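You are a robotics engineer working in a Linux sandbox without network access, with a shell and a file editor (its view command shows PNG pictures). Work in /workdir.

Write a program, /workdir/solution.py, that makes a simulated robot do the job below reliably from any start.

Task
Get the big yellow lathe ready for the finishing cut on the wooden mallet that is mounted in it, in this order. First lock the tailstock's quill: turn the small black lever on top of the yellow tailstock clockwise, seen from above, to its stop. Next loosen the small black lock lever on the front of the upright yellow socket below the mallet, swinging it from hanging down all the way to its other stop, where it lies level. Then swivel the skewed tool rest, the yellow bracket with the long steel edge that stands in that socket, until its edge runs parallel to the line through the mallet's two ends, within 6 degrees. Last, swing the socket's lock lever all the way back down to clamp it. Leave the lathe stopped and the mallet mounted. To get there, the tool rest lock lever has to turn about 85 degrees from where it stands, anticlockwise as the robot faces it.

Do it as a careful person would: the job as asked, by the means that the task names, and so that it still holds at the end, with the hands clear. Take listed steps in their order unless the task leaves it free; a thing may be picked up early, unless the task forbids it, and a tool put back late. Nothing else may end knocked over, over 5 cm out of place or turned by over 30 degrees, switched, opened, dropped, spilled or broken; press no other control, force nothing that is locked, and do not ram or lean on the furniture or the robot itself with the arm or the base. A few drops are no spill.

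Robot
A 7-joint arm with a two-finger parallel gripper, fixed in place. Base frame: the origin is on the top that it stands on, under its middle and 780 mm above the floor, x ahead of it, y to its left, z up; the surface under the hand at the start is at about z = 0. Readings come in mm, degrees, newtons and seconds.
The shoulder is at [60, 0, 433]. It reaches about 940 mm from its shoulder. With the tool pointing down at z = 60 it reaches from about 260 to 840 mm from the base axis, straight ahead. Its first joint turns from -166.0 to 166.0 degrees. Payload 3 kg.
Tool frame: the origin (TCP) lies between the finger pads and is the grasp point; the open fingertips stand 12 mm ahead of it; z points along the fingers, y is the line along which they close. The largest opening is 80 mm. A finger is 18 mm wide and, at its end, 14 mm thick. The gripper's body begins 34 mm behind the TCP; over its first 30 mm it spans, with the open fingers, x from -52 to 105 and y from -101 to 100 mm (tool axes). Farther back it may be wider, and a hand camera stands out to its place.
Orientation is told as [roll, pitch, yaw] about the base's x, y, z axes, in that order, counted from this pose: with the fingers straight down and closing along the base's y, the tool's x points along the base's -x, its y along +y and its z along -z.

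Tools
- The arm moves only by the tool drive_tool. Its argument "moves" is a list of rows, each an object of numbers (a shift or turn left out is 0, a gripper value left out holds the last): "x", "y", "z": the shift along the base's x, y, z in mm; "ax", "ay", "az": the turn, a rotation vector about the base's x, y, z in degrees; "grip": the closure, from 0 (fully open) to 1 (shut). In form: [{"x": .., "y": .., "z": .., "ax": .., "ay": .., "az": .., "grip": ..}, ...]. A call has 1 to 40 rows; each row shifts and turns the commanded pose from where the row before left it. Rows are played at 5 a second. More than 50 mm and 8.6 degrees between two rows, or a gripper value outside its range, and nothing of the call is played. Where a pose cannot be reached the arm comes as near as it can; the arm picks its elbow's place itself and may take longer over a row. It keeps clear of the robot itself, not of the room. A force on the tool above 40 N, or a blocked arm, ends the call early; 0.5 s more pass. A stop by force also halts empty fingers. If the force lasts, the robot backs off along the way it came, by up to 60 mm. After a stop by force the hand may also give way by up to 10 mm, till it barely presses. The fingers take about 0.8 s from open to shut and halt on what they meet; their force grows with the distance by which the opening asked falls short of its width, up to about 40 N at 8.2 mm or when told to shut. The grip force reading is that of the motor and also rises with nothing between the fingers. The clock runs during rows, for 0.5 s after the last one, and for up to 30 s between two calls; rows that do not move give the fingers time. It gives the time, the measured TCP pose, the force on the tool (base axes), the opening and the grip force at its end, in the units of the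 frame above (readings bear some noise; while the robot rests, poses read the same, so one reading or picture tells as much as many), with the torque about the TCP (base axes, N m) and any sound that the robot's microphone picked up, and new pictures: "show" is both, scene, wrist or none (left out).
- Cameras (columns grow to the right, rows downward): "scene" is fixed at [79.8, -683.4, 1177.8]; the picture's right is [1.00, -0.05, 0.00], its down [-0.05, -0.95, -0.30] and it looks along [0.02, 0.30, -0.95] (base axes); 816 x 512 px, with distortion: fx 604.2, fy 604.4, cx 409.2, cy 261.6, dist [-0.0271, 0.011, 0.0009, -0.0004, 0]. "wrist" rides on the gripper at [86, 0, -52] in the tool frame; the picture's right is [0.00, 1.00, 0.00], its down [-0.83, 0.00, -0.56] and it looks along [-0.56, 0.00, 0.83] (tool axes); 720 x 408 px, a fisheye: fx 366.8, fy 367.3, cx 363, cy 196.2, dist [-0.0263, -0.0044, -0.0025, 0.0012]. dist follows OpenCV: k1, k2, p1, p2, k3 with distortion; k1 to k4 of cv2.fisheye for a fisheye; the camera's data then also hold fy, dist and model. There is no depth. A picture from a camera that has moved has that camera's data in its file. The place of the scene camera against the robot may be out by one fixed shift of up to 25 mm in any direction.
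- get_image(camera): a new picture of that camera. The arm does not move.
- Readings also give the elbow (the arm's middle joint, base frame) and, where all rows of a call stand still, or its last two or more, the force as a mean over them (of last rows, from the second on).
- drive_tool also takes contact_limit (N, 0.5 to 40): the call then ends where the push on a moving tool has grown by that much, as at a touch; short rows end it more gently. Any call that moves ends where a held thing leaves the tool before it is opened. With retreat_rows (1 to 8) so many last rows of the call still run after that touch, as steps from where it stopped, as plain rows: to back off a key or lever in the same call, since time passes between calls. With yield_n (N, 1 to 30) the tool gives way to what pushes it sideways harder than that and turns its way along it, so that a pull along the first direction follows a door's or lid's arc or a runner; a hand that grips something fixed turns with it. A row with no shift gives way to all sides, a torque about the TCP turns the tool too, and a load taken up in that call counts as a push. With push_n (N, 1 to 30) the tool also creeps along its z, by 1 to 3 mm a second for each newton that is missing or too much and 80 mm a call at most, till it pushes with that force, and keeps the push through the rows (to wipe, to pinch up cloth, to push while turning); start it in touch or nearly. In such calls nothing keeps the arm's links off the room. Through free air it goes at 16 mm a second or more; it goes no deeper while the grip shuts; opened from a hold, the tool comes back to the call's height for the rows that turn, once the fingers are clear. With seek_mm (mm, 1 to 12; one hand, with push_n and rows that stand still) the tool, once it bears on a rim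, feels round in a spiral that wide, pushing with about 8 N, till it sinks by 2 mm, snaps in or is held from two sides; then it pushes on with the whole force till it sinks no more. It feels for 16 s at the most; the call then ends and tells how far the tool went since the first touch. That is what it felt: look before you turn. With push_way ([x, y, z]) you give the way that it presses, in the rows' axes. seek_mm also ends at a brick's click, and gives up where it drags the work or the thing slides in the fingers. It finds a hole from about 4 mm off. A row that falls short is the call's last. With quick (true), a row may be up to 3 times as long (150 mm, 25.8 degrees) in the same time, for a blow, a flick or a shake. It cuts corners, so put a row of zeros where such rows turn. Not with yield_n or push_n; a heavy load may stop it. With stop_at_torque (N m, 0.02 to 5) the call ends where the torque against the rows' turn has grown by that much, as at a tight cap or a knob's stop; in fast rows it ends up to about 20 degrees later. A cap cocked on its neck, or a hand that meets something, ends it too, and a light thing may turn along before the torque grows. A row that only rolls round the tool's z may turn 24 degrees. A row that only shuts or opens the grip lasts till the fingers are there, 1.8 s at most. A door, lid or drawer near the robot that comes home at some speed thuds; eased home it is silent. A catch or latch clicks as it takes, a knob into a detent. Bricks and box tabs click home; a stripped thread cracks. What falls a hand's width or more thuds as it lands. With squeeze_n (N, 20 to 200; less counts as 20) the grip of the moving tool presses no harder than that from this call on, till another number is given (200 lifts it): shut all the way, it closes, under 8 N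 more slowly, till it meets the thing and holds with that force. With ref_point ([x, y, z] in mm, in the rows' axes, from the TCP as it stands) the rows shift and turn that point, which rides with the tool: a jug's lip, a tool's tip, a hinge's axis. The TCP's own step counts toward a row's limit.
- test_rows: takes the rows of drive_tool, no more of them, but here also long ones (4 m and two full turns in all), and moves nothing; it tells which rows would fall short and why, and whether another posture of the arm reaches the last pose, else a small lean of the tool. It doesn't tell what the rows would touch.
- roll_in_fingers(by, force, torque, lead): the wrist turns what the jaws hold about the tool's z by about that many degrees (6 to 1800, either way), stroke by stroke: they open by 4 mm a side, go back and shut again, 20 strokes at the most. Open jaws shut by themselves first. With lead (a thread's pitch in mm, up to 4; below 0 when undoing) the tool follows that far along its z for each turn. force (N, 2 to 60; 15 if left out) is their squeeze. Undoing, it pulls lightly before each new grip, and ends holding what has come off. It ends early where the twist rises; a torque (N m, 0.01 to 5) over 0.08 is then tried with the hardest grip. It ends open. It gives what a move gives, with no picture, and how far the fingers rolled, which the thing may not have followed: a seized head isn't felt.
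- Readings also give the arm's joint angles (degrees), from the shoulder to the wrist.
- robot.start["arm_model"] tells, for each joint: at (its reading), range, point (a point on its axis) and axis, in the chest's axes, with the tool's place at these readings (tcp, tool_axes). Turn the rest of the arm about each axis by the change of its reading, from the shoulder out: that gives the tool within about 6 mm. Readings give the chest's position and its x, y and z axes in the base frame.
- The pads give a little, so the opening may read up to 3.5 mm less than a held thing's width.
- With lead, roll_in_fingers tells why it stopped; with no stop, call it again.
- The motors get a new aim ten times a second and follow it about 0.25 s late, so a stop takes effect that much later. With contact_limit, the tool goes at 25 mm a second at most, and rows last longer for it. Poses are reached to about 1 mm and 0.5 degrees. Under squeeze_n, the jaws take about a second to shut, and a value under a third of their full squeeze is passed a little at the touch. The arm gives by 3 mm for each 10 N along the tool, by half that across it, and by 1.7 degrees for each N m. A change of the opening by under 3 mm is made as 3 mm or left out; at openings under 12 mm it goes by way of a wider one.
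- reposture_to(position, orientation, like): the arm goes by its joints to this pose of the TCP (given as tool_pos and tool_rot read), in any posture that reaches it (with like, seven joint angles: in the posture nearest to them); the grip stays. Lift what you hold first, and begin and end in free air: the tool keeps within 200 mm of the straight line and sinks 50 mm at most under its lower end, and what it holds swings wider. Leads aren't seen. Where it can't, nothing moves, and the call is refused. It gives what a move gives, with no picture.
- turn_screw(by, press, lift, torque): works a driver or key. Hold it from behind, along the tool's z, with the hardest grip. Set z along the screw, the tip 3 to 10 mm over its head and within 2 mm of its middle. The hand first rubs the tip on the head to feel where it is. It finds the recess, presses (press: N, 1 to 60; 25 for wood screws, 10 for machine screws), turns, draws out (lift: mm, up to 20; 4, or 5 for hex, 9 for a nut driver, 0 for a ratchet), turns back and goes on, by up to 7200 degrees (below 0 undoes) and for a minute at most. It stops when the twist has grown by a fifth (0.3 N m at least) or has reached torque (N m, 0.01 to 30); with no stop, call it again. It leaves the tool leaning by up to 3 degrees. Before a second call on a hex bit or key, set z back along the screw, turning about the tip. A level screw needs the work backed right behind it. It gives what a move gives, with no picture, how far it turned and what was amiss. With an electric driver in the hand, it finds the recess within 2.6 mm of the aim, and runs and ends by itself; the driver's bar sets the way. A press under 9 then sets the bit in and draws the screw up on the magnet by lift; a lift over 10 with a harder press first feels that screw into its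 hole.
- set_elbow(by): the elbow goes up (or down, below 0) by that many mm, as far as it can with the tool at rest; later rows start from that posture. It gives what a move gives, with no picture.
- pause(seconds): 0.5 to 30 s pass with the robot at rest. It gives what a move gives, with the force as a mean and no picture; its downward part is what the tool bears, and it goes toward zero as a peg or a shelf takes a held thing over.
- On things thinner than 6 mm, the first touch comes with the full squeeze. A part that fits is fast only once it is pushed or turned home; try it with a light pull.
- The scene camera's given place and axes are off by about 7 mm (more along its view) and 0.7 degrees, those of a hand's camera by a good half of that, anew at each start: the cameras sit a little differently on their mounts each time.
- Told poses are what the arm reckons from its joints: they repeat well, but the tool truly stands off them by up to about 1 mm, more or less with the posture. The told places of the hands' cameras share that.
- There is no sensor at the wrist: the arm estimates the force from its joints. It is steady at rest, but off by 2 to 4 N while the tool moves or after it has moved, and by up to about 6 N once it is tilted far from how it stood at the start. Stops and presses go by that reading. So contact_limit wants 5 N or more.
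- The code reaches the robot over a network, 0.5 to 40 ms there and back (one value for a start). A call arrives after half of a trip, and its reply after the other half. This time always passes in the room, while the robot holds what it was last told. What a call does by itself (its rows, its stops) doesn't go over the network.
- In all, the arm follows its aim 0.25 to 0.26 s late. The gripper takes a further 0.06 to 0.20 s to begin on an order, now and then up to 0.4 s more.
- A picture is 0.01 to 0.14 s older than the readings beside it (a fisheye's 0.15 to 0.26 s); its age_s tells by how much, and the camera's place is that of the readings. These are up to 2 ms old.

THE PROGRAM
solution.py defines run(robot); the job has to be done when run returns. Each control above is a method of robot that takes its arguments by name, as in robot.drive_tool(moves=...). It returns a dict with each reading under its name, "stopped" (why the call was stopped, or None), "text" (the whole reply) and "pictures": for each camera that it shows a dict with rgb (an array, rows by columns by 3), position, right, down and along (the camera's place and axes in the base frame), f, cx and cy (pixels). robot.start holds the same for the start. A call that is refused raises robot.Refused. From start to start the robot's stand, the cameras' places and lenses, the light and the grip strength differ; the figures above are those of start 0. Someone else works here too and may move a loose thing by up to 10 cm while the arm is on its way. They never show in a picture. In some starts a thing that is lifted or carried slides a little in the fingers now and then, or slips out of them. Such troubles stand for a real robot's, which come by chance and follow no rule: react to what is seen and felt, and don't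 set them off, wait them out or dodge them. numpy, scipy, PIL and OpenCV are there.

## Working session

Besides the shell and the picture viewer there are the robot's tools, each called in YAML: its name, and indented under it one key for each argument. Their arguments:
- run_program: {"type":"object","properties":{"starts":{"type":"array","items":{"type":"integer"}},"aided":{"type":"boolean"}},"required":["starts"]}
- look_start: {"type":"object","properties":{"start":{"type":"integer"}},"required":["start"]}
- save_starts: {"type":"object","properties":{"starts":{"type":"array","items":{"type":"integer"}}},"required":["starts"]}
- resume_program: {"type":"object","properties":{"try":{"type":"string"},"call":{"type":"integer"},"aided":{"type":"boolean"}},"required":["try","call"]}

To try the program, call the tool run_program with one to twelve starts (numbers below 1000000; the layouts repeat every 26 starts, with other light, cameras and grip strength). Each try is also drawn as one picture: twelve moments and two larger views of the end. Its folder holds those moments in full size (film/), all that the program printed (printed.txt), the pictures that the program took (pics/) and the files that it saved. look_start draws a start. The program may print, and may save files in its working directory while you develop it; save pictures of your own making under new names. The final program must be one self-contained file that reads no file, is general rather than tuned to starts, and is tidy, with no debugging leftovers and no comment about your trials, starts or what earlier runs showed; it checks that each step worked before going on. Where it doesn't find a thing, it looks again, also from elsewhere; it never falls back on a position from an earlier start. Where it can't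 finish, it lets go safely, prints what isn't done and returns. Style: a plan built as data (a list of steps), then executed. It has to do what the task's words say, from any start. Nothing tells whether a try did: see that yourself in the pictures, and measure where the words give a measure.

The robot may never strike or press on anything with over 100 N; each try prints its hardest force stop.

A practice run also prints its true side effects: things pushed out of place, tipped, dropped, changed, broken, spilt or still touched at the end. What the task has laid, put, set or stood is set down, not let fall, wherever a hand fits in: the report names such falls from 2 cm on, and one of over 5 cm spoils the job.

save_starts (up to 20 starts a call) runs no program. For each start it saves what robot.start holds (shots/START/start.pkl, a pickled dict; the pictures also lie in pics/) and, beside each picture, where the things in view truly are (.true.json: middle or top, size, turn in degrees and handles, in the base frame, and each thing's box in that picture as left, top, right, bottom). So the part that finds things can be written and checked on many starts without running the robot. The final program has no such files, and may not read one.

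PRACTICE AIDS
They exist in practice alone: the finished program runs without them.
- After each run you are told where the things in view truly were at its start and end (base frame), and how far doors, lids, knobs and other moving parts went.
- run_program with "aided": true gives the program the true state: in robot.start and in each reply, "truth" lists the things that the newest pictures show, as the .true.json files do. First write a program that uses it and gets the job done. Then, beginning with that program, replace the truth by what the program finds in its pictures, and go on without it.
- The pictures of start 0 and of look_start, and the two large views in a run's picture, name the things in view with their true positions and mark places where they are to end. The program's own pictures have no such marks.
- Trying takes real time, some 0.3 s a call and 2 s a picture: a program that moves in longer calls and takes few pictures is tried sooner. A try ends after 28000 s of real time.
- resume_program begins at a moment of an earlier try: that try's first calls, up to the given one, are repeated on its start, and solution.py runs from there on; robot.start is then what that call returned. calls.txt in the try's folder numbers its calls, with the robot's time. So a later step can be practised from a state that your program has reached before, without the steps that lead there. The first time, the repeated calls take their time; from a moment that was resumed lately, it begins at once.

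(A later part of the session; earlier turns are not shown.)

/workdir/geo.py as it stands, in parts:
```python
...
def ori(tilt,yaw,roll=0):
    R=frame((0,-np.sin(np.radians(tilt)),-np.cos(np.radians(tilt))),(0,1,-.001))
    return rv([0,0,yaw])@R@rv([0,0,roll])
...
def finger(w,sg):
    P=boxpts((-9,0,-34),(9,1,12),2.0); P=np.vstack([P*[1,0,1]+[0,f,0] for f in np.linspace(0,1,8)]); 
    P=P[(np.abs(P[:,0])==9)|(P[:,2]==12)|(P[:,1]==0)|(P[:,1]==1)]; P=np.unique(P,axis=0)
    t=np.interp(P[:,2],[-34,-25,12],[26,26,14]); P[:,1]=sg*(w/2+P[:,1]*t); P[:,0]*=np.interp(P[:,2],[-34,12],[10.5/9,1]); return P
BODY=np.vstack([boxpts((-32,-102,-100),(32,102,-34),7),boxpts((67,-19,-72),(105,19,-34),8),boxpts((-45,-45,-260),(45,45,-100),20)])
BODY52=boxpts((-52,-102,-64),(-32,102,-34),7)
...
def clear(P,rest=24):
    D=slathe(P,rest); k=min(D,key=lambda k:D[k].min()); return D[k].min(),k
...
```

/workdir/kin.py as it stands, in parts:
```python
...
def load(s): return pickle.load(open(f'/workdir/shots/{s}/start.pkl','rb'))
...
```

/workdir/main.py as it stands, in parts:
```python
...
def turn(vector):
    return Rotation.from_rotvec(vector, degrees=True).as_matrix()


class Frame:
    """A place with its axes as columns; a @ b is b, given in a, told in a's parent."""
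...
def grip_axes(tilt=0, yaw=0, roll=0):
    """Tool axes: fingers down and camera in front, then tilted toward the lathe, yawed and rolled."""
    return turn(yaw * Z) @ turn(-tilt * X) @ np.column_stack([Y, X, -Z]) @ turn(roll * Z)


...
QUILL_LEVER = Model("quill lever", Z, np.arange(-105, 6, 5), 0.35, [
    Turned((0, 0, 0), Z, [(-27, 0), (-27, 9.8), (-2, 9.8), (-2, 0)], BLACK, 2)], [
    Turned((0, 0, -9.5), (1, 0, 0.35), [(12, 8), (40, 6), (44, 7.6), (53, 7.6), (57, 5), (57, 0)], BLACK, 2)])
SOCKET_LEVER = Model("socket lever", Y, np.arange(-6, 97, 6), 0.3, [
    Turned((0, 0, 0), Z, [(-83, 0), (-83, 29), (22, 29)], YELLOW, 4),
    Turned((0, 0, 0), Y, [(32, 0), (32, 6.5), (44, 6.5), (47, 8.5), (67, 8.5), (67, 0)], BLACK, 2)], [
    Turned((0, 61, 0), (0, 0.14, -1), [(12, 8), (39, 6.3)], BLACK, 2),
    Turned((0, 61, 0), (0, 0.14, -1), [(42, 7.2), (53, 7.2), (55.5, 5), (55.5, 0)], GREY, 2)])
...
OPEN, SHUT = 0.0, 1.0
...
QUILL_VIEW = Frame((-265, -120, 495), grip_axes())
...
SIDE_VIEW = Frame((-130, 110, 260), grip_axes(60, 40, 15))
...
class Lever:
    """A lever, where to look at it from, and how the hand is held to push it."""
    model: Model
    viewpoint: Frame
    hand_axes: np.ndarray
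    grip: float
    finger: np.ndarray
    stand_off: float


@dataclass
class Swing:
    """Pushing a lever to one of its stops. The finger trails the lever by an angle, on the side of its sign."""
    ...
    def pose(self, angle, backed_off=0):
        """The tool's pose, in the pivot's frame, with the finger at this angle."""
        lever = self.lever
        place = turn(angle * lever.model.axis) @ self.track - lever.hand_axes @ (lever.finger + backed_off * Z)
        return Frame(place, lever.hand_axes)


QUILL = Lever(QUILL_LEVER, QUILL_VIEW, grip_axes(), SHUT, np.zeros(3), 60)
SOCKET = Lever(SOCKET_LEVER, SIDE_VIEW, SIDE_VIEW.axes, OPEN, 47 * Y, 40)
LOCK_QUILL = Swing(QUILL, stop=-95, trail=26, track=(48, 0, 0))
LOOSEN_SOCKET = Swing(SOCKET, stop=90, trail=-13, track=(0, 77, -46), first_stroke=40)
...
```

```bash
cd /workdir; cat devhook.py; echo ------; cat ex6.py; echo ------; cat base.py; echo -----; cat geo.py
```

```text
# ---- practice only
import pickle as _pk
_n=[0]; _fit=Model.fit; _pic=Hand.picture; _move=Hand.move
def _log(*a):
    with open('log.txt','a') as f: print(*a,file=f)
def _fit2(s,views,frame,span,step,reach=4.0):
    least=s.least_score; s.least_score=-1
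    f,a=_fit(s,views,frame,span,step,reach); s.least_score=least
    sc=s.scores(views,f,np.zeros((1,3)),a,1.5)[0]
    _log('FIT',s.name,len(views),*np.round(f.origin,1),round(np.degrees(np.arctan2(f.axes[1,0],f.axes[0,0])),2),round(a,2),round(sc,2))
    if sc<least: raise Trouble(f"the {s.name} is not seen clearly")
    return f,a
def _pic2(s,camera='wrist'):
    p=_pic(s,camera); _pk.dump(dict(pic=p,tool_pos=s.reading['tool_pos'],tool_rot=s.reading['tool_rot']),open(f'v{_n[0]:02d}.pkl','wb')); _log('PIC',_n[0]); _n[0]+=1; return p
def _move2(s,poses,grip,**k):
    ok=_move(s,poses,grip,**k); r=s.reading
    _log('MOVE',r['time'],np.round(s.pose.origin,1).tolist(),'lag',round(np.linalg.norm(s.pose.origin-poses[-1].origin),1),'F',round(np.linalg.norm(s.force),1),np.round(r['joint angles']).astype(int).tolist(),k,(r['stopped'] or '')[:40]); return ok
Model.fit=_fit2; Hand.picture=_pic2; Hand.move=_move2
------
def run(robot):
    D=Dev(robot); D.rep=lambda *a:None
    c=D.L.T@(np.array([433.9,512.8,421.5])-D.o); V=D.pose()[1]
    def Q(a): return c+[48*np.cos(np.radians(a)),48*np.sin(np.radians(a)),0],V
    def tr(): return [t['now'] for t in D.last['truth'] if t['name'] in('quill lock lever',)]
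    D.go([Q(a) for a in np.linspace(29,-59,13)[1:8]],contact_limit=25)
    for a in np.arange(-25,-70,-3):
        D.go([Q(a)],contact_limit=25); print(a,tr(),D.L.T@D.last['ft_force'],D.pose()[0]-Q(a)[0],D.last['stopped'] or '')
    print(D.last['text'][:600])
    D.go([Q(a+15)])
------
import numpy as np, pickle
from scipy.spatial.transform import Rotation as Rot
np.set_printoptions(precision=1,suppress=True,linewidth=200)
R0=np.diag([-1.,1,-1])
def rv(v): return Rot.from_rotvec(np.radians(v)).as_matrix()
def rpy2R(r): return Rot.from_euler('xyz',r,degrees=True).as_matrix()@R0
def R2rpy(R): return Rot.from_matrix(R@R0).as_euler('xyz',degrees=True)
def unit(v): v=np.array(v,float); return v/np.linalg.norm(v)
def frame(z,xhint):
    z=unit(z); x=unit(np.array(xhint,float)-z*np.dot(xhint,z)); return np.c_[x,np.cross(z,x),z]
CP=np.array([86,0,-52.]); CR=np.c_[[0,1,0],unit([-.83,0,-.56]),unit([-.56,0,.83])]
def campose(c,t,up):
    a=unit(np.array(t,float)-c); d=-unit(np.array(up,float)-a*np.dot(up,a)); Rc=np.c_[np.cross(d,a),d,a]
    R=Rc@CR.T; return np.array(c,float)-R@CP,R
class Dev:
    def __init__(s,robot,o=None,L=None):
        s.r=robot; s.last=robot.start; s.n=0; s.cmd=None
        if o is None:
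            T={t['name']:t for t in robot.start['truth']}
            v=unit(T['tool rest lock lever']['axis']); z=np.array([0,0,1.]); L=np.c_[np.cross(v,z),v,z]
            o=np.array(T['tool rest']['pivot']); o[2]=0
        s.o=np.array(o,float); s.L=np.array(L)
    def pose(s): return s.L.T@(np.array(s.last['tool_pos'])-s.o), s.L.T@rpy2R(s.last['tool_rot'])
    def rows(s,poses,step=40,astep=8,grip=None):
        p,R=s.cmd or s.pose(); rows=[]
        for p1,R1 in poses:
            p1=np.array(p1,float)
            d=s.L@(p1-p); w=s.L@np.degrees(Rot.from_matrix(R1@R.T).as_rotvec())
            n=max(1,int(np.ceil(max(np.linalg.norm(d)/step,np.linalg.norm(w)/astep))))
            for i in range(n):
                r=dict(zip(('x','y','z','ax','ay','az'),[float(x) for x in np.r_[d,w]/n]))
                if grip is not None: r['grip']=grip
                rows.append(r)
            p,R=p1,R1
        return rows
    def go(s,poses,step=40,astep=8,grip=None,tag='',**kw):
        rows=s.rows(poses,step,astep,grip)
        for i in range(0,len(rows),40):
            s.last=s.r.drive_tool(moves=rows[i:i+40],**kw)
            if s.last['stopped']: break
        s.cmd=None if s.last['stopped'] else (np.array(poses[-1][0],float),poses[-1][1])
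        s.rep(tag,poses[-1]); return s.last
    def grip(s,g,**kw):
        s.last=s.r.drive_tool(moves=[{'grip':g}],**kw); s.rep('grip')
    def rep(s,tag,goal=None):
        p,R=s.pose(); l=s.last
        e='' if goal is None else f"err {p-goal[0]} {np.degrees(Rot.from_matrix(R@goal[1].T).as_rotvec())}"
        tr=''
        if 'truth' in l: tr=str([t['now'] for t in l['truth'] if t['name'] in('quill lock lever','tool rest lock lever','tool rest')])
        print(tag,'t',l['time'],'p',p,e,'F',s.L.T@l['ft_force'],'M',np.round(s.L.T@l['moment'],2).tolist(),'w',l['gripper_width'],l['gripper_force'],'q',np.round(l['joint angles']).astype(int).tolist(),(l['stopped'] or '')[:50],tr, [x for x in l['text'].split('\n') if 'sound' in x.lower() or 'heard' in x.lower()])
    def pic(s,name,cam='wrist'):
        r=s.r.get_image(camera=cam); P=r['pictures'][cam]
        pickle.dump(dict(pic=P,o=s.o,L=s.L,truth=r.get('truth'),tool_pos=s.last['tool_pos'],tool_rot=s.last['tool_rot'],q=s.last['joint angles']),open(f'{name}.pkl','wb'))
        return r

def ori(tilt,yaw,roll=0):
    R=frame((0,-np.sin(np.radians(tilt)),-np.cos(np.radians(tilt))),(0,1,-.001))
    return rv([0,0,yaw])@R@rv([0,0,roll])
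def lp(a,r,v): return np.array([-r*np.sin(np.radians(a)),v,215-r*np.cos(np.radians(a))])
-----
import numpy as np
from base import *
from aik import *
def ori(tilt,yaw,roll=0):
    R=frame((0,-np.sin(np.radians(tilt)),-np.cos(np.radians(tilt))),(0,1,-.001))
    return rv([0,0,yaw])@R@rv([0,0,roll])
def boxpts(lo,hi,d):
    ax=[np.linspace(l,h,max(2,int(np.ceil((h-l)/d))+1)) for l,h in zip(lo,hi)]
    G=np.stack(np.meshgrid(*ax,indexing='ij'),-1); m=np.zeros(G.shape[:3],bool)
    m[[0,-1]]=1;m[:,[0,-1]]=1;m[:,:,[0,-1]]=1
    return G[m]
def finger(w,sg):
    P=boxpts((-9,0,-34),(9,1,12),2.0); P=np.vstack([P*[1,0,1]+[0,f,0] for f in np.linspace(0,1,8)]); 
    P=P[(np.abs(P[:,0])==9)|(P[:,2]==12)|(P[:,1]==0)|(P[:,1]==1)]; P=np.unique(P,axis=0)
    t=np.interp(P[:,2],[-34,-25,12],[26,26,14]); P[:,1]=sg*(w/2+P[:,1]*t); P[:,0]*=np.interp(P[:,2],[-34,12],[10.5/9,1]); return P
BODY=np.vstack([boxpts((-32,-102,-100),(32,102,-34),7),boxpts((67,-19,-72),(105,19,-34),8),boxpts((-45,-45,-260),(45,45,-100),20)])
BODY52=boxpts((-52,-102,-64),(-32,102,-34),7)
def sbox(P,lo,hi):
    c=(np.array(lo)+hi)/2;h=(np.array(hi)-lo)/2;d=np.abs(P-c)-h
    return np.linalg.norm(np.maximum(d,0),axis=-1)+np.minimum(d.max(-1),0)
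def scyl(P,a,b,r):
    a=np.array(a,float);b=np.array(b,float);l=np.linalg.norm(b-a);e=(b-a)/l;t=(P-a)@e
    d=np.stack([np.linalg.norm(P-a-t[...,None]*e,axis=-1)-r,np.abs(t-l/2)-l/2],-1)
    return np.linalg.norm(np.maximum(d,0),axis=-1)+np.minimum(d.max(-1),0)
def slever(P,th):
    Q=(P-[0,0,215])@rv([0,th,0])
    return np.minimum(scyl(Q,(0,60,0),(0,67,-44),6.8),scyl(Q,(0,66.5,-42),(0,69.5,-59),7.7))
def shub(P): return np.minimum(scyl(P,(0,42,215),(0,68,215),9.7),scyl(P,(0,25,215),(0,42,215),7))
def slathe(P,rest=24):
    Q=P@rv([0,0,rest])
    # rest: wedge
    zlo=285+np.clip(np.abs(Q[...,0]+4)-25,0,150)/150*35
    dr=np.maximum(sbox(Q,(-178,-32,285),(170,22,352)),np.maximum(zlo-Q[...,2],(Q[...,1]-(-22+(352-Q[...,2])*.62))*.85))
    D={'socket':scyl(P,(0,0,140),(0,0,242),29),'boss':scyl(P,(0,0,240),(0,0,305),22),'rest':dr,
       'banjo':sbox(P,(-40,-200,100),(30,45,142)),'blever':np.minimum(scyl(P,(-5,40,115),(-5,80,115),8),scyl(P,(0,70,115),(-150,74,115),10)),
       'bed':sbox(P,(-650,-200,-50),(600,-5,100)),'tail':sbox(P,(-420,-190,100),(-215,-20,382)),'door':scyl(P,(-300,-60,321),(-300,-30,321),18),
       'tlever':scyl(P,(-420,-20,150),(-420,90,150),15),'wheel':scyl(P,(-440,-108,350),(-510,-108,350),80),
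       'head':sbox(P,(240,-210,100),(560,32,492)),'mallet':scyl(P,(-140,-110,350),(240,-110,350),56),'table':sbox(P,(-700,100,-50),(300,900,40)),'hub':shub(P)}
    return D
def clear(P,rest=24):
    D=slathe(P,rest); k=min(D,key=lambda k:D[k].min()); return D[k].min(),k
def lp(a,r,v): return np.array([-r*np.sin(np.radians(a)),v,215-r*np.cos(np.radians(a))])
def push(R,w,peg,r,v,a0,a1,th,err=(0,0,0),rest=24):
    """peg: tool-frame point led round the arc. returns final lever angle, worst moment arm, clearance, tip margin"""
    F=np.vstack([finger(w,1),finger(w,-1)]); sg=np.sign(a1-a0); arm=[];cl=[];tip=[];cl52=[]
    for i,a in enumerate(np.arange(a0,a1,4*sg)):
        p=lp(a,r,v)-R@peg+err; Fw=F@R.T+p; d=slever(Fw,th)
        if i==0: c0=min(slever(Fw-s*R[:,2],th).min() for s in (0,10,20,30))
        touched=False
        while d.min()<0 and -1<th<91: th+=sg*1; d=slever(Fw,th); touched=True
        if touched:
            j=d.argmin(); arm.append(abs(slever(Fw[j],th+sg*.5)-slever(Fw[j],th-sg*.5))/np.radians(1)); tip.append(12-F[j,2])
        B=BODY@R.T+p; cl.append(min(clear(np.vstack([B,Fw]),rest),(slever(B,th).min(),'lever')))
        B=BODY52@R.T+p; cl52.append(min(clear(B,rest),(slever(B,th).min(),'lever')))
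        if not -1<th<91: break
    return dict(th=th,a=a,c0=round(c0,1),arm=round(min(arm or [0])),tip=(round(min(tip or [0])),round(max(tip or [0]))),cl=(round(min(cl)[0],1),min(cl)[1]),cl52=(round(min(cl52)[0],1),min(cl52)[1]))
```

resume_program:
  try: "runs/016_start13"
  call: 16
  aided: true

```text
start 13: the program ran to its end; ended at 46 s after 17 calls; force stops 0; side effects: none; picture: runs/017_start13/film.png
truly, at the start (base frame, mm): quill lock lever middle [420.0, 519.0, 410.0], turned to 80.0 degrees (shut 0.0, open 90.0); tool rest lock lever middle [148.0, 334.0, 201.0], turned to 0.0 degrees (shut 0.0, open 90.0); tool rest middle [141.0, 403.0, 318.0], turned to 19.7 degrees (shut -25.0, open 25.0)
truly, at the end (base frame, mm): quill lock lever middle [433.0, 528.0, 410.0], turned to 1.8 degrees (shut 0.0, open 90.0); tool rest lock lever middle [148.0, 333.0, 201.0], turned to 0.0 degrees (shut 0.0, open 90.0); tool rest middle [141.0, 403.0, 318.0], turned to 19.2 degrees (shut -25.0, open 25.0); tailstock quill middle [394.0, 500.0, 350.0], slid to -0.2 (shut -40.0, open 40.0); live centre middle [309.0, 500.0, 350.0], turned to -0.1 degrees (shut 0.0, open 360.0); tailstock door middle [445.0, 450.0, 292.0], turned to -0.0 degrees (shut 0.0, open 100.0); tailstock hand wheel middle [600.0, 503.0, 348.0], turned to -14.1 degrees (shut -3600.0, open 3600.0); tailstock middle [474.0, 495.0, 203.0], slid to 0.0 (shut -160.0, open 200.0); mallet blank middle [126.0, 503.0, 349.0], turned 137.0 degrees; tailstock lock lever middle [587.0, 398.0, 155.0], turned to -0.0 degrees (shut 0.0, open 55.0); tool rest post middle [148.0, 392.0, 213.0], slid to 0.1 (shut -24.0, open 25.0); tool rest banjo middle [151.0, 464.0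, 131.0], slid to 1.3 (shut -30.0, open 70.0); banjo lock lever middle [238.0, 322.0, 115.0], turned to -0.0 degrees (shut 0.0, open 50.0); banjo clamp block middle [153.0, 491.0, 84.0], slid to -2.3 (shut -170.0, open 130.0)
truly, parts that move: quill lock lever turns from 0 (shut) to 90 (open) degrees: 80 at the start, 1.8 to 80 on the way, 1.8 at the end; tool rest lock lever turns from 0 (shut) to 90 (open) degrees: 0 at the start, 0 to 0 on the way, 0 at the end; tool rest turns from -25 (shut) to 25 (open) degrees: 19.7 at the start, 19.2 to 19.7 on the way, 19.2 at the end; live centre turns from 0 (shut) to 360 (open) degrees: 0 at the start, -0.2 to 0 on the way, -0.1 at the end; tailstock quill slides from -40 (shut) to 40 (open) mm: -0.2 at the start, -0.2 to -0.2 on the way, -0.2 at the end; tailstock door turns from 0 (shut) to 100 (open) degrees: -0 at the start, -0 to -0 on the way, -0 at the end; tool rest banjo slides from -30 (shut) to 70 (open) mm: 0.7 at the start, 0.7 to 1.3 on the way, 1.3 at the end; tailstock slides from -160 (shut) to 200 (open) mm: 0 at the start, 0 to 0 on the way, 0 at the end
-25 [49.5] [ 3.4  9.8 -1.2] [-0.7  3.7 -0.3] 
-28 [45.9] [ 1.9  9.7 -1.8] [-0.9  3.9 -0.4] 
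-31 [42.0] [ 2.4 11.  -0.2] [-0.9  4.  -0.3] 
-34 [37.6] [ 3.4 11.3 -1.1] [-1.4  4.2 -0.4] 
-37 [33.8] [ 5.5 12.9 -1. ] [-1.7  4.5 -0.3] 
-40 [30.3] [ 2.4 14.5  0.3] [-1.5  4.6 -0.2] 
-43 [27.1] [ 3.  16.  -0.8] [-1.7  5.2 -0.3] 
-46 [23.7] [ 3.6 17.5  0.3] [-1.7  5.8 -0.3] 
-49 [19.8] [ 2.8 19.5 -1.8] [-2.2  6.6 -0.3] 
-52 [16.7] [ 4.4 19.8 -0.2] [-2.1  7.1  0.2] 
-55 [12.6] [ 3.4 24.7  0.3] [-2.5  7.6  0. ] 
-58 [8.1] [ 5.3 26.6  4. ] [-2.7  8.   0.5] 
-61 [5.2] [ 2.4 -1.2 -2.3] [0.1 0.1 0.7] 
-64 [5.0] [ 7.   0.8 -1.4] [1.9 0.8 1. ] 
-67 [1.8] [6.8 3.  1.2] [1.6 0.8 1. ] 
time: 45.1
tool_pos: [413.5, 556.2, 422.5]
tool_rot: [0.2, 0.0, 89.6]
ft_force: [-6.8, -3.0, 1.2]
moment: [-0.21, -0.37, 0.0]
gripper_width: 0.0
gripper_force: 16.4
joint angles: [37.9, 21.4, 23.1, 92.7, -8.7, 67.8, -26.7]
elbow: [186.9, 140.0, 699.7]
joints allow a turn about the tool's z of: [150.0, -200.0]
chest position: [0.0, -0.2, 433.1]
chest axes: [[1.0, 0.0, 0.0001], [0.0, 1.0, 0.0001], [-0.0001, -0.0001, 1.0]]
```

```bash
cd /workdir; cat runs/016_start13/log.txt | head -50; head -40 runs/016_start13/calls.txt | cut -c1-200
```

```text
MOVE 13.6 [204.8, 451.7, 559.3] lag 1.4 F 2.2 [42, -11, 29, 109, 2, 90, -19] {} 
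PIC 0
FIT open gripper 1 204.2 452.5 551.0 -92.1 0.3 0.52
FIT mallet 1 151.4 396.4 0.0 -178.0 -2.34 0.27
MOVE 22.5 [417.2, 515.1, 495.1] lag 0.3 F 3.0 [35, 13, 23, 93, -5, 75, -31] {} 
PIC 1
FIT quill lever 2 433.9 512.8 421.5 179.66 -13.97 0.74
MOVE 26.5 [417.3, 514.9, 494.2] lag 0.8 F 2.7 [35, 13, 23, 93, -5, 75, -31] {} 
PIC 2
FIT quill lever 1 433.9 512.8 421.0 179.66 -13.87 0.7
MOVE 29.1 [392.2, 489.5, 481.3] lag 0.4 F 2.9 [34, 6, 23, 104, -2, 71, -32] {} 
MOVE 32.0 [392.0, 490.2, 420.7] lag 0.9 F 1.8 [34, 9, 23, 110, -4, 62, -31] {'contact_limit': 10} 
MOVE 35.7 [408.2, 544.8, 421.4] lag 9.4 F 0.7 [37, 19, 23, 96, -8, 67, -26] {'contact_limit': 25} stopped in row 12: the force on the tool
MOVE 36.8 [397.8, 544.0, 481.0] lag 0.7 F 3.6 [37, 16, 24, 91, -7, 74, -27] {} 
MOVE 37.8 [437.0, 514.1, 507.1] lag 0.6 F 4.8 [34, 15, 23, 89, -6, 77, -32] {} 
PIC 3
FIT quill lever 1 433.9 512.8 420.9 179.66 -85.78 0.62
MOVE 40.4 [398.7, 545.2, 480.9] lag 0.7 F 0.6 [37, 17, 24, 91, -7, 74, -27] {} 
MOVE 43.4 [398.8, 545.6, 420.9] lag 0.6 F 2.6 [37, 18, 24, 97, -8, 66, -26] {'contact_limit': 10} 
MOVE 44.5 [408.3, 553.5, 422.2] lag 1.5 F 6.9 [38, 21, 24, 94, -9, 68, -26] {'contact_limit': 25} 
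MOVE 45.2 [410.5, 555.0, 422.1] lag 1.3 F 5.3 [38, 21, 24, 94, -9, 68, -26] {'contact_limit': 20} 
MOVE 46.0 [411.3, 555.4, 422.6] lag 3.0 F 10.0 [38, 21, 24, 93, -9, 68, -26] {'contact_limit': 20} 
MOVE 46.7 [414.3, 557.3, 422.8] lag 2.3 F 8.4 [38, 22, 23, 92, -9, 68, -26] {'contact_limit': 20} 
MOVE 47.4 [415.1, 557.7, 422.9] lag 3.8 F 12.5 [38, 22, 23, 92, -9, 68, -27] {'contact_limit': 20} 
MOVE 48.1 [415.2, 557.7, 422.9] lag 6.1 F 19.5 [38, 22, 23, 92, -9, 68, -27] {'contact_limit': 20} 
MOVE 49.2 [408.1, 552.5, 481.6] lag 0.7 F 4.6 [38, 19, 24, 88, -8, 75, -27] {} 
MOVE 50.2 [436.8, 514.0, 507.0] lag 0.7 F 4.2 [34, 15, 23, 89, -6, 77, -32] {} 
PIC 4
FIT quill lever 1 433.9 512.8 420.9 179.66 -95.06 0.6
MOVE 55.1 [281.2, 285.2, 260.2] lag 0.6 F 0.8 [42, 0, -14, 155, 68, 67, -139] {} 
PIC 5
FIT socket lever 2 151.4 390.7 213.8 179.66 -2.83 0.57
MOVE 58.9 [281.0, 285.2, 260.2] lag 0.5 F 0.8 [42, 0, -14, 155, 68, 67, -139] {} 
PIC 6
FIT socket lever 1 151.4 390.7 213.8 179.66 -2.19 0.68
MOVE 61.5 [187.3, 311.3, 184.9] lag 0.6 F 1.5 [49, 10, -5, 160, 90, 60, -154] {} 
MOVE 63.7 [164.5, 337.7, 164.4] lag 0.9 F 1.3 [52, 16, -1, 158, 98, 59, -157] {'contact_limit': 10} 
MOVE 64.8 [205.7, 335.8, 160.8] lag 4.0 F 10.2 [49, 18, -4, 153, 90, 61, -155] {} 
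MOVE 66.7 [229.6, 334.9, 183.2] lag 4.3 F 11.2 [47, 15, -5, 153, 85, 61, -151] {'contact_limit': 25} 
MOVE 67.4 [230.7, 335.3, 185.8] lag 3.8 F 11.2 [47, 14, -5, 153, 85, 61, -150] {'contact_limit': 20} 
MOVE 68.2 [231.4, 335.3, 187.8] lag 4.0 F 11.0 [47, 14, -5, 153, 85, 61, -150] {'contact_limit': 20} 
MOVE 68.9 [231.9, 335.6, 190.0] lag 3.9 F 13.4 [47, 13, -5, 153, 84, 61, -150] {'contact_limit': 20} 
MOVE 69.6 [232.6, 335.4, 192.2] lag 4.0 F 9.0 [47, 13, -5, 153, 84, 62, -150] {'contact_limit': 20} 
MOVE 70.3 [232.9, 335.4, 193.7] lag 4.6 F 11.9 [47, 13, -5, 153, 84, 61, -149] {'contact_limit': 20} 
MOVE 71.0 [233.2, 335.2, 194.2] lag 6.2 F 20.3 [47, 12, -5, 153, 84, 61, -150] {'contact_limit': 20} 
MOVE 72.2 [253.9, 311.1, 205.4] lag 0.3 F 4.2 [44, 10, -8, 154, 78, 63, -147] {} 
MOVE 73.1 [280.9, 285.3, 260.5] lag 0.6 F 2.8 [40, 0, -12, 155, 67, 67, -139] {} 
PIC 7
FIT socket lever 1 151.4 390.7 213.6 179.66 90.87 0.68
MOVE 78.0 [201.4, 439.9, 560.7] lag 1.4 F 3.1 [35, -14, 34, 111, 4, 90, -22] {} 
1 10.3 s test_rows
2 13.6 s drive_tool
3 14.6 s pause
4 14.6 s get_image
5 20.5 s test_rows
6 22.5 s drive_tool
7 23.5 s pause
8 23.5 s get_image
9 25.8 s test_rows
10 26.5 s drive_tool
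11 27.5 s pause
12 27.5 s get_image
13 27.7 s test_rows
14 29.1 s drive_tool
15 29.1 s test_rows
16 32.0 s drive_tool
17 35.7 s drive_tool
18 36.8 s drive_tool
19 36.8 s test_rows
20 37.8 s drive_tool
21 38.8 s pause
22 38.8 s get_image
23 39.0 s test_rows
24 40.4 s drive_tool
25 40.5 s test_rows
26 43.4 s drive_tool
27 44.5 s drive_tool
28 45.2 s drive_tool
29 46.0 s drive_tool
30 46.7 s drive_tool
31 47.4 s drive_tool
32 48.1 s drive_tool
33 49.2 s drive_tool
34 49.3 s test_rows
35 50.2 s drive_tool
36 51.2 s pause
37 51.2 s get_image
38 51.4 s test_rows
39 55.1 s drive_tool
40 56.1 s pause
```

```bash
cd /workdir; cat aik.py; cat kin.py | head -50; python3 - <<'E'
import json,glob,numpy as np
for s in range(26):
    f=glob.glob(f'shots/{s}/pics/*scene.true.json')[0]
    T=json.load(open(f))
    T=T if isinstance(T,list) else T.get('things',T)
    d={t['name']:t for t in T}
    out=[]
    for n in('tool rest lock lever','tool rest','quill lock lever'):
        if n in d: out.append((n[-10:],d[n].get('pivot'),d[n].get('axis'),d[n].get('now')))
    print(s,out)
E
head -12 runs/016_start23/log.txt; sed -n 1,14p runs/016_start1/log.txt
```

```text
import numpy as np
from base import *
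S=np.array([60,0,432.8]); LIM=np.array([[-164,164],[-99,99],[-164,164],[6,174],[-164,164],[-33,179],[-209,119.]])
def aik(p,R,q7=np.arange(-208,119,3.)):
    """all postures (n,7), and E (elbow), W"""
    c,s=np.cos(np.radians(q7))[:,None],np.sin(np.radians(q7))[:,None]
    x6=c*R[:,0]-s*R[:,1]; y6=s*R[:,0]+c*R[:,1]; z6=R[:,2]
    W=p-207*z6+88*x6; w=W-S; d=np.linalg.norm(w,axis=1)
    a,b=np.hypot(82.5,316),np.hypot(82.5,384); off=np.arctan2(82.5,316)+np.arctan2(82.5,384)
    with np.errstate(invalid='ignore'):
        q4=np.arccos((d*d-a*a-b*b)/(2*a*b))+off
        wx=82.5*np.cos(q4)-316*np.sin(q4)-82.5; wz=82.5*np.sin(q4)+316*np.cos(q4)+384
        A=(w*x6).sum(1); B=w@z6
        out=[]
        for sg in(1,-1):
            # z4 = cos(q6) z6 - sin(q6) x6
            q6=np.arctan2(-A,B)+sg*np.arccos(wz/np.hypot(A,B))
            z4=np.cos(q6)[:,None]*z6-np.sin(q6)[:,None]*x6
            x4=(w-wz[:,None]*z4)/wx[:,None]; y4=np.cross(z4,x4)
            q5=np.arctan2(-(y6*x4).sum(1),(y6*y4).sum(1))
            z3=np.cos(q4)[:,None]*z4-np.sin(q4)[:,None]*x4; x3=np.cos(q4)[:,None]*x4+np.sin(q4)[:,None]*z4
            for s2 in(1,-1):
                q2=s2*np.arccos(z3[:,2]); q1=np.arctan2(s2*z3[:,1],s2*z3[:,0]); q3=np.arctan2(s2*y4[:,2],-s2*x3[:,2])
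                q=np.degrees(np.c_[q1,q2,q3,q4,q5,(q6+np.pi/2)%(2*np.pi)-np.pi/2,np.radians(q7)])
                out.append(np.c_[q,S+316*z3+82.5*x3,W])
    o=np.vstack(out); o=o[np.isfinite(o).all(1)]
    return o
def margin(q): return np.minimum(q[:,:7]-LIM[:,0],LIM[:,1]-q[:,:7]).min(1)
import numpy as np, pickle, json
from scipy.spatial.transform import Rotation as Rot
from scipy.optimize import least_squares
R0=np.diag([-1.,1,-1])
def rv(v): return Rot.from_rotvec(np.radians(v)).as_matrix()
def rpy2R(r): return Rot.from_euler('xyz',r,degrees=True).as_matrix()@R0
def R2rpy(R): return Rot.from_matrix(R@R0).as_euler('xyz',degrees=True)
class Arm:
    def __init__(s,st):
        m=st['arm_model']; s.at=np.array(m['at']); s.rng=np.array(m['range'])
        C=np.array(st['chest axes']).T; c=np.array(st['chest position'])
        s.pt=np.array(m['point'])@C.T+c; s.ax=np.array(m['axis'])@C.T
        s.ax/=np.linalg.norm(s.ax,axis=1)[:,None]
        s.tcp=C@np.array(m['tcp'])+c; s.R=C@np.array(m['tool_axes']).T
    def fk(s,q):
        R=np.eye(3);t=np.zeros(3);P=[];A=[]
        for i in range(7):
            P.append(R@s.pt[i]+t);A.append(R@s.ax[i])
            Ri=rv(s.ax[i]*(q[i]-s.at[i])); t=t+R@(s.pt[i]-Ri@s.pt[i]); R=R@Ri
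        return R@s.tcp+t,R@s.R,np.array(P),np.array(A)
    def ik(s,p,R,q0,it=60):
        q=np.array(q0,float)
        for _ in range(it):
            pp,RR,P,A=s.fk(q)
            e=np.r_[p-pp,200*Rot.from_matrix(R@RR.T).as_rotvec()]
            if np.linalg.norm(e)<0.2: return q,True
            J=np.vstack([np.cross(A,pp-P).T,200*A.T])
            free=np.ones(7,bool)
            for k in range(3):
                Jf=J*free
                dq=np.degrees(Jf.T@np.linalg.solve(Jf@Jf.T+100*np.eye(6),e))
                hit=((q<=s.rng[:,0])&(dq<0))|((q>=s.rng[:,1])&(dq>0))
                if not hit.any(): break
                free&=~hit
            dq*=min(1,15/np.abs(dq).max())
            q=np.clip(q+dq,s.rng[:,0],s.rng[:,1])
        return q,False
def load(s): return pickle.load(open(f'/workdir/shots/{s}/start.pkl','rb'))
def truth(s):
    T={}
    for c in ('scene','wrist'):
        for t in json.load(open(f'/workdir/shots/{s}/pics/000_{c}.true.json'))['things']: T[t['name']]=t
    return T
def lathe(T):
    v=np.array(T['tool rest lock lever']['axis']); v/=np.linalg.norm(v); z=np.array([0,0,1.]); u=np.cross(v,z)
    o=np.array(T['tool rest']['pivot']); o[2]=0
    return o,np.c_[u,v,z]
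0 [('lock lever', [153.0, -361.0, 215.0], [-0.71, 0.71, 0.0], 0.0), ('tool rest', [173.0, -382.0, 270.0], [0.0, 0.0, 1.0], 19.7), ('lock lever', [60.0, -670.0, 387.0], [0.0, 0.0, 1.0], 80.0)]
1 [('lock lever', [188.0, -397.0, 215.0], [-0.71, 0.71, 0.0], 0.0), ('tool rest', [208.0, -417.0, 270.0], [0.0, 0.0, 1.0], 19.7), ('lock lever', [95.0, -706.0, 387.0], [0.0, 0.0, 1.0], 80.0)]
2 [('lock lever', [223.0, -361.0, 215.0], [-0.71, 0.71, 0.0], 0.0), ('tool rest', [244.0, -382.0, 270.0], [0.0, 0.0, 1.0], 19.7), ('lock lever', [130.0, -670.0, 387.0], [0.0, 0.0, 1.0], 80.0)]
3 [('lock lever', [153.0, -361.0, 215.0], [-0.71, 0.71, 0.0], 0.0), ('tool rest', [173.0, -382.0, 270.0], [0.0, 0.0, 1.0], 19.7), ('lock lever', [60.0, -670.0, 387.0], [0.0, 0.0, 1.0], 80.0)]
4 [('lock lever', [188.0, -397.0, 215.0], [-0.71, 0.71, 0.0], 0.0), ('tool rest', [208.0, -417.0, 270.0], [0.0, 0.0, 1.0], 19.7), ('lock lever', [95.0, -706.0, 387.0], [0.0, 0.0, 1.0], 80.0)]
5 [('lock lever', [223.0, -361.0, 215.0], [-0.71, 0.71, 0.0], 0.0), ('tool rest', [244.0, -382.0, 270.0], [0.0, 0.0, 1.0], 19.7), ('lock lever', [130.0, -670.0, 387.0], [0.0, 0.0, 1.0], 80.0)]
6 [('lock lever', [153.0, -361.0, 215.0], [-0.71, 0.71, 0.0], 0.0), ('tool rest', [173.0, -382.0, 270.0], [0.0, 0.0, 1.0], 19.7), ('lock lever', [60.0, -670.0, 387.0], [0.0, 0.0, 1.0], 80.0)]
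7 [('lock lever', [188.0, -397.0, 215.0], [-0.71, 0.71, 0.0], 0.0), ('tool rest', [208.0, -417.0, 270.0], [0.0, 0.0, 1.0], 19.7), ('lock lever', [95.0, -706.0, 387.0], [0.0, 0.0, 1.0], 80.0)]
8 [('lock lever', [223.0, -361.0, 215.0], [-0.71, 0.71, 0.0], 0.0), ('tool rest', [244.0, -382.0, 270.0], [0.0, 0.0, 1.0], 19.7), ('lock lever', [130.0, -670.0, 387.0], [0.0, 0.0, 1.0], 80.0)]
9 [('lock lever', [153.0, -361.0, 215.0], [-0.71, 0.71, 0.0], 0.0), ('tool rest', [173.0, -382.0, 270.0], [0.0, 0.0, 1.0], 19.7), ('lock lever', [60.0, -670.0, 387.0], [0.0, 0.0, 1.0], 80.0)]
10 [('lock lever', [188.0, -397.0, 215.0], [-0.71, 0.71, 0.0], 0.0), ('tool rest', [208.0, -417.0, 270.0], [0.0, 0.0, 1.0], 19.7), ('lock lever', [95.0, -706.0, 387.0], [0.0, 0.0, 1.0], 80.0)]
11 [('lock lever', [223.0, -361.0, 215.0], [-0.71, 0.71, 0.0], 0.0), ('tool rest', [244.0, -382.0, 270.0], [0.0, 0.0, 1.0], 19.7), ('lock lever', [130.0, -670.0, 387.0], [0.0, 0.0, 1.0], 80.0)]
12 [('lock lever', [188.0, -397.0, 215.0], [-0.71, 0.71, 0.0], 0.0), ('tool rest', [208.0, -417.0, 270.0], [0.0, 0.0, 1.0], 19.7), ('lock lever', [95.0, -706.0, 387.0], [0.0, 0.0, 1.0], 80.0)]
13 [('lock lever', [148.0, 363.0, 215.0], [0.0, -1.0, 0.0], 0.0), ('tool rest', [148.0, 392.0, 270.0], [0.0, 0.0, 1.0], 19.7), ('lock lever', [432.0, 516.0, 387.0], [0.0, 0.0, 1.0], 80.0)]
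14 [('lock lever', [188.0, -397.0, 215.0], [-0.71, 0.71, 0.0], 0.0), ('tool rest', [208.0, -417.0, 270.0], [0.0, 0.0, 1.0], 19.7), ('lock lever', [95.0, -706.0, 387.0], [0.0, 0.0, 1.0], 80.0)]
15 [('lock lever', [223.0, -361.0, 215.0], [-0.71, 0.71, 0.0], 0.0), ('tool rest', [244.0, -382.0, 270.0], [0.0, 0.0, 1.0], 19.7), ('lock lever', [130.0, -670.0, 387.0], [0.0, 0.0, 1.0], 80.0)]
16 [('lock lever', [188.0, -397.0, 215.0], [-0.71, 0.71, 0.0], 0.0), ('tool rest', [208.0, -417.0, 270.0], [0.0, 0.0, 1.0], 19.7), ('lock lever', [95.0, -706.0, 387.0], [0.0, 0.0, 1.0], 80.0)]
17 [('lock lever', [223.0, -361.0, 215.0], [-0.71, 0.71, 0.0], 0.0), ('tool rest', [244.0, -382.0, 270.0], [0.0, 0.0, 1.0], 19.7), ('lock lever', [130.0, -670.0, 387.0], [0.0, 0.0, 1.0], 80.0)]
18 [('lock lever', [223.0, -361.0, 215.0], [-0.71, 0.71, 0.0], 0.0), ('tool rest', [244.0, -382.0, 270.0], [0.0, 0.0, 1.0], 19.7), ('lock lever', [130.0, -670.0, 387.0], [0.0, 0.0, 1.0], 80.0)]
19 [('lock lever', [223.0, -361.0, 215.0], [-0.71, 0.71, 0.0], 0.0), ('tool rest', [244.0, -382.0, 270.0], [0.0, 0.0, 1.0], 19.7), ('lock lever', [130.0, -670.0, 387.0], [0.0, 0.0, 1.0], 80.0)]
20 [('lock lever', [223.0, -361.0, 215.0], [-0.71, 0.71, 0.0], 0.0), ('tool rest', [244.0, -382.0, 270.0], [0.0, 0.0, 1.0], 19.7), ('lock lever', [130.0, -670.0, 387.0], [0.0, 0.0, 1.0], 80.0)]
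21 [('lock lever', [223.0, -361.0, 215.0], [-0.71, 0.71, 0.0], 0.0), ('tool rest', [244.0, -382.0, 270.0], [0.0, 0.0, 1.0], 19.7), ('lock lever', [130.0, -670.0, 387.0], [0.0, 0.0, 1.0], 80.0)]
22 [('lock lever', [223.0, -361.0, 215.0], [-0.71, 0.71, 0.0], 0.0), ('tool rest', [244.0, -382.0, 270.0], [0.0, 0.0, 1.0], 19.7), ('lock lever', [130.0, -670.0, 387.0], [0.0, 0.0, 1.0], 80.0)]
23 [('lock lever', [363.0, -48.0, 215.0], [-1.0, 0.0, 0.0], 0.0), ('tool rest', [392.0, -48.0, 270.0], [0.0, 0.0, 1.0], 19.7), ('lock lever', [516.0, -332.0, 387.0], [0.0, 0.0, 1.0], 80.0)]
24 [('lock lever', [223.0, -361.0, 215.0], [-0.71, 0.71, 0.0], 0.0), ('tool rest', [244.0, -382.0, 270.0], [0.0, 0.0, 1.0], 19.7), ('lock lever', [130.0, -670.0, 387.0], [0.0, 0.0, 1.0], 80.0)]
25 [('lock lever', [223.0, -361.0, 215.0], [-0.71, 0.71, 0.0], 0.0), ('tool rest', [244.0, -382.0, 270.0], [0.0, 0.0, 1.0], 19.7), ('lock lever', [130.0, -670.0, 387.0], [0.0, 0.0, 1.0], 80.0)]
MOVE 11.8 [434.8, -111.0, 559.9] lag 1.1 F 2.3 [-8, -24, -6, 123, -5, 91, -14] {} 
PIC 0
FIT open gripper 1 433.5 -112.7 563.5 -178.1 0.19 0.61
FIT mallet 1 394.6 -50.6 0.0 92.0 -2.2 0.28
MOVE 19.1 [514.3, -316.3, 494.8] lag 0.8 F 1.4 [-14, -1, -20, 110, -1, 71, -34] {} 
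PIC 1
FIT quill lever 2 515.3 -332.4 417.9 89.8 -14.26 0.73
MOVE 23.4 [514.2, -316.3, 494.7] lag 0.7 F 1.3 [-14, -1, -20, 111, 0, 70, -34] {} 
PIC 2
FIT quill lever 1 515.3 -332.4 418.2 89.8 -14.01 0.7
MOVE 26.0 [492.6, -289.9, 477.7] lag 0.6 F 1.0 [-14, -7, -19, 119, -2, 67, -32] {} 
MOVE 28.9 [493.0, -290.0, 417.4] lag 1.0 F 2.1 [-14, -4, -20, 125, -2, 58, -32] {'contact_limit': 10} 
MOVE 11.4 [203.0, -490.1, 559.5] lag 0.9 F 3.9 [-68, -3, -4, 102, -5, 90, -27] {} 
PIC 0
FIT open gripper 1 199.5 -489.2 566.2 136.0 -0.39 0.55
FIT mallet 1 208.7 -421.7 0.0 46.0 -1.47 0.27
MOVE 21.0 [104.3, -693.1, 495.6] lag 0.7 F 2.6 [-78, 27, -12, 73, 5, 81, -44] {} 
PIC 1
FIT quill lever 2 93.0 -705.0 420.5 44.53 -14.44 0.72
MOVE 25.6 [103.3, -693.5, 495.4] lag 0.9 F 3.0 [-78, 27, -12, 72, 5, 81, -44] {} 
PIC 2
FIT quill lever 1 93.0 -705.0 420.7 44.53 -13.8 0.72
MOVE 28.2 [106.5, -659.5, 480.3] lag 0.6 F 3.9 [-79, 19, -9, 86, 3, 75, -42] {} 
MOVE 31.1 [105.8, -659.2, 420.5] lag 0.7 F 3.2 [-78, 20, -9, 93, 3, 67, -42] {'contact_limit': 10} 
MOVE 34.8 [131.8, -709.9, 421.8] lag 10.5 F 2.1 [-78, 31, -9, 76, 5, 73, -40] {'contact_limit': 25} stopped in row 12: the force on the tool
MOVE 35.9 [141.6, -702.4, 479.8] lag 1.1 F 4.2 [-77, 30, -9, 70, 4, 81, -40] {} 
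```

```bash
cd /workdir; sed -n 12,200p runs/016_start23/log.txt | cut -c1-110 | grep -v "contact_limit': 20"; cat runs/016_start23/calls.txt | sed -n 17,40p | tr '\n' ';'
```

```text
MOVE 28.9 [493.0, -290.0, 417.4] lag 1.0 F 2.1 [-14, -4, -20, 125, -2, 58, -32] {'contact_limit': 10} 
MOVE 32.5 [557.9, -306.7, 417.8] lag 1.7 F 3.2 [-14, 7, -19, 112, 3, 61, -33] {'contact_limit': 25} 
MOVE 36.5 [555.5, -306.0, 477.8] lag 0.5 F 1.7 [-14, 4, -19, 106, 2, 69, -33] {} 
MOVE 37.4 [513.7, -316.0, 494.8] lag 0.2 F 1.0 [-15, -2, -20, 111, 0, 70, -34] {} 
PIC 3
FIT quill lever 1 515.3 -332.4 418.3 89.8 -94.15 0.55
MOVE 42.2 [285.2, -180.2, 259.5] lag 1.2 F 1.0 [4, -49, -91, 171, 7, 40, -103] {} 
PIC 4
FIT socket lever 2 391.1 -49.7 214.0 89.8 -4.66 0.6
MOVE 45.8 [285.1, -180.2, 259.5] lag 1.1 F 0.9 [4, -49, -91, 171, 7, 40, -103] {} 
PIC 5
FIT socket lever 1 391.1 -49.7 214.1 89.8 -1.48 0.71
MOVE 48.7 [313.4, -85.8, 184.1] lag 1.5 F 1.7 [40, -41, -103, 174, 62, 22, -148] {} 
MOVE 50.8 [339.5, -63.6, 164.7] lag 1.2 F 1.3 [51, -56, -109, 170, 69, 7, -157] {'contact_limit': 10} 
MOVE 51.9 [338.0, -102.0, 163.8] lag 6.3 F 18.6 [51, -45, -112, 167, 62, 19, -150] {} 
MOVE 53.7 [337.6, -130.0, 184.7] lag 1.2 F 7.2 [46, -38, -106, 166, 58, 27, -143] {'contact_limit': 25} 
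MOVE 57.7 [312.7, -151.8, 203.2] lag 1.0 F 1.1 [35, -29, -100, 167, 54, 37, -140] {} 
MOVE 58.6 [284.5, -179.9, 259.5] lag 0.7 F 2.3 [0, -26, -73, 168, 43, 50, -129] {} 
PIC 6
FIT socket lever 1 391.1 -49.7 213.8 89.8 90.18 0.71
MOVE 63.4 [440.2, -100.8, 560.2] lag 0.8 F 1.4 [-35, -25, 18, 122, 4, 91, -20] {} 
PIC 7
FIT mallet 1 389.5 -50.2 0.0 89.8 0.97 0.38
FIT tool rest 1 392.7 -49.7 214.0 89.8 19.2 0.73
MOVE 66.7 [337.0, 50.5, 448.8] lag 0.5 F 1.8 [-19, -57, 25, 158, 21, 77, -10] {} 
MOVE 71.4 [336.4, 50.0, 343.9] lag 0.5 F 1.8 [-17, -50, 32, 170, 28, 58, -11] {'contact_limit': 10} 
MOVE 74.1 [392.4, 50.3, 344.3] lag 0.9 F 2.5 [-23, -36, 34, 162, 25, 52, -10] {'contact_limit': 12} 
MOVE 75.6 [377.0, 51.2, 463.8] lag 0.7 F 1.4 [-23, -49, 27, 152, 20, 75, -10] {} 
MOVE 77.3 [440.6, -101.4, 560.0] lag 1.4 F 1.9 [-35, -25, 17, 122, 4, 91, -20] {} 
PIC 8
FIT mallet 1 389.2 -50.8 0.0 89.8 0.98 0.38
FIT tool rest 1 391.5 -49.7 214.0 89.8 1.79 0.68
MOVE 82.2 [285.0, -179.3, 259.4] lag 1.4 F 1.7 [0, -25, -73, 168, 44, 51, -129] {} 
PIC 9
FIT socket lever 1 391.1 -49.7 213.9 89.8 90.06 0.71
MOVE 84.4 [319.7, -150.3, 253.0] lag 1.1 F 2.3 [10, -26, -74, 170, 53, 44, -132] {} 
MOVE 86.5 [346.8, -128.5, 232.5] lag 1.5 F 1.9 [30, -25, -84, 168, 66, 39, -139] {'contact_limit': 10} 
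MOVE 90.4 [345.9, -113.2, 160.4] lag 1.1 F 7.9 [58, -39, -115, 164, 69, 26, -154] {'contact_limit': 25} 
MOVE 95.2 [319.1, -133.9, 179.8] lag 0.8 F 1.8 [48, -30, -111, 166, 63, 35, -149] {} 
MOVE 96.3 [285.1, -179.9, 260.0] lag 1.0 F 1.5 [-3, -22, -69, 168, 47, 53, -132] {} 
PIC 10
FIT socket lever 1 391.1 -49.7 214.2 89.8 -1.28 0.7
MOVE 101.0 [439.6, -99.7, 561.1] lag 1.5 F 0.7 [-37, -26, 19, 122, 5, 91, -21] {} 
PIC 11
FIT mallet 1 389.3 -50.6 0.0 89.8 0.94 0.37
FIT tool rest 1 391.4 -49.7 214.0 89.8 1.79 0.68
17 32.5 s drive_tool;18 33.2 s drive_tool;19 33.9 s drive_tool;20 34.6 s drive_tool;21 35.3 s drive_tool;22 36.5 s drive_tool;23 36.5 s test_rows;24 37.4 s drive_tool;25 38.4 s pause;26 38.4 s get_image;27 38.5 s test_rows;28 42.2 s drive_tool;29 43.3 s pause;30 43.3 s get_image;31 45.1 s test_rows;32 45.8 s drive_tool;33 46.8 s pause;34 46.8 s get_image;35 47.0 s test_rows;36 48.7 s drive_tool;37 48.7 s test_rows;38 50.8 s drive_tool;39 51.9 s drive_tool;40 53.7 s drive_tool;
```

```bash
cd /workdir; cp main.py main_v1.py; python3 - <<'E'
s=open('main.py').read()
s=s.replace('''    finger: np.ndarray
    stand_off: float

''','''    finger: np.ndarray
    stand_off: float
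    hand_turns_along: bool

''')
s=s.replace('''        lever = self.lever
        place = turn(angle * lever.model.axis) @ self.track - lever.hand_axes @ (lever.finger + backed_off * Z)
        return Frame(place, lever.hand_axes)
''','''        lever, swung = self.lever, turn(angle * self.lever.model.axis)
        axes = swung @ lever.hand_axes if lever.hand_turns_along else lever.hand_axes
        return Frame(swung @ self.track - axes @ (lever.finger + backed_off * Z), axes)
''')
s=s.replace('''QUILL = Lever(QUILL_LEVER, QUILL_VIEW, grip_axes(), SHUT, np.zeros(3), 60)
SOCKET = Lever(SOCKET_LEVER, SIDE_VIEW, SIDE_VIEW.axes, OPEN, 47 * Y, 40)
LOCK_QUILL = Swing(QUILL, stop=-95, trail=26, track=(48, 0, 0))''','''QUILL = Lever(QUILL_LEVER, QUILL_VIEW, grip_axes(0, -20), SHUT, np.zeros(3), stand_off=60, hand_turns_along=True)
SOCKET = Lever(SOCKET_LEVER, SIDE_VIEW, SIDE_VIEW.axes, OPEN, 47 * Y, stand_off=40, hand_turns_along=False)
LOCK_QUILL = Swing(QUILL, stop=-95, trail=20, track=(49, 0, 0))''')
open('main.py','w').write(s)
E
cat main.py devhook.py > solution.py
cat > t_gate.py <<'E'
from geo import *
from scipy.spatial.transform import Slerp
F=np.vstack([finger(80,1),finger(80,-1)]); ALL=np.vstack([BODY,F,BODY52])
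sh={'0':(190,350),'1':(190,400),'13':(88,392),'23':(48,332)}
def path(ws):
    out=[]
    for (p0,R0_),(p1,R1) in zip(ws,ws[1:]):
        sl=Slerp([0,1],Rot.from_matrix([R0_,R1]))
        out+=[(np.array(p0)*(1-t)+np.array(p1)*t,sl(t).as_matrix()) for t in np.linspace(0,1,12)]
    return out
SV=((-130,110,260),ori(60,40,15))
for name,g in {'now':[((-160,80,460),ori(0,20))],'a':[((-200,100,450),ori(0,20))],'b':[((-230,100,450),ori(0,20)),((-210,130,300),ori(60,40,15))],'c':[((-220,90,450),ori(15,30))],'d':[((-200,70,460),ori(0,40))],'e':[((-200,80,450),ori(20,60))]}.items():
  for src in (((-265,-120,495),ori(0,0)),((-50,-45,560),ori(-10,0))):
    P=path([src]+g+[SV])
    cl=min(clear(ALL@R.T+p) for p,R in P)
    ds=[]
    for p,R in P:
        f=p-207*R[:,2]; w=f-np.array([48,332,433]); z=R[:,2]
        al=w@z; pe=np.linalg.norm(w-al*z); ds.append(np.hypot(al,pe-88))
    print(name,np.round(cl[0]),cl[1],'min d',round(min(ds)),int(np.argmin(ds)),round(ds[-1]))
E
python3 t_gate.py
```

```text
now 47.0 tail min d 218 21 228
now 47.0 tail min d 218 21 228
a 55.0 tail min d 224 21 228
a 55.0 tail min d 224 21 228
b 71.0 tail min d 228 35 228
b 71.0 tail min d 228 35 228
c 51.0 tail min d 228 23 228
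c 51.0 tail min d 228 23 228
d 33.0 tail min d 228 22 228
d 33.0 tail min d 228 22 228
e 35.0 tail min d 228 23 228
e 35.0 tail min d 228 23 228
```

```bash
cd /workdir; sed -i 's/^FRONT_GATE = .*/FRONT_GATE = Frame((-220, 90, 450), grip_axes(15, 30))/' main.py; cat main.py devhook.py > solution.py
```

```text
(no output)
```

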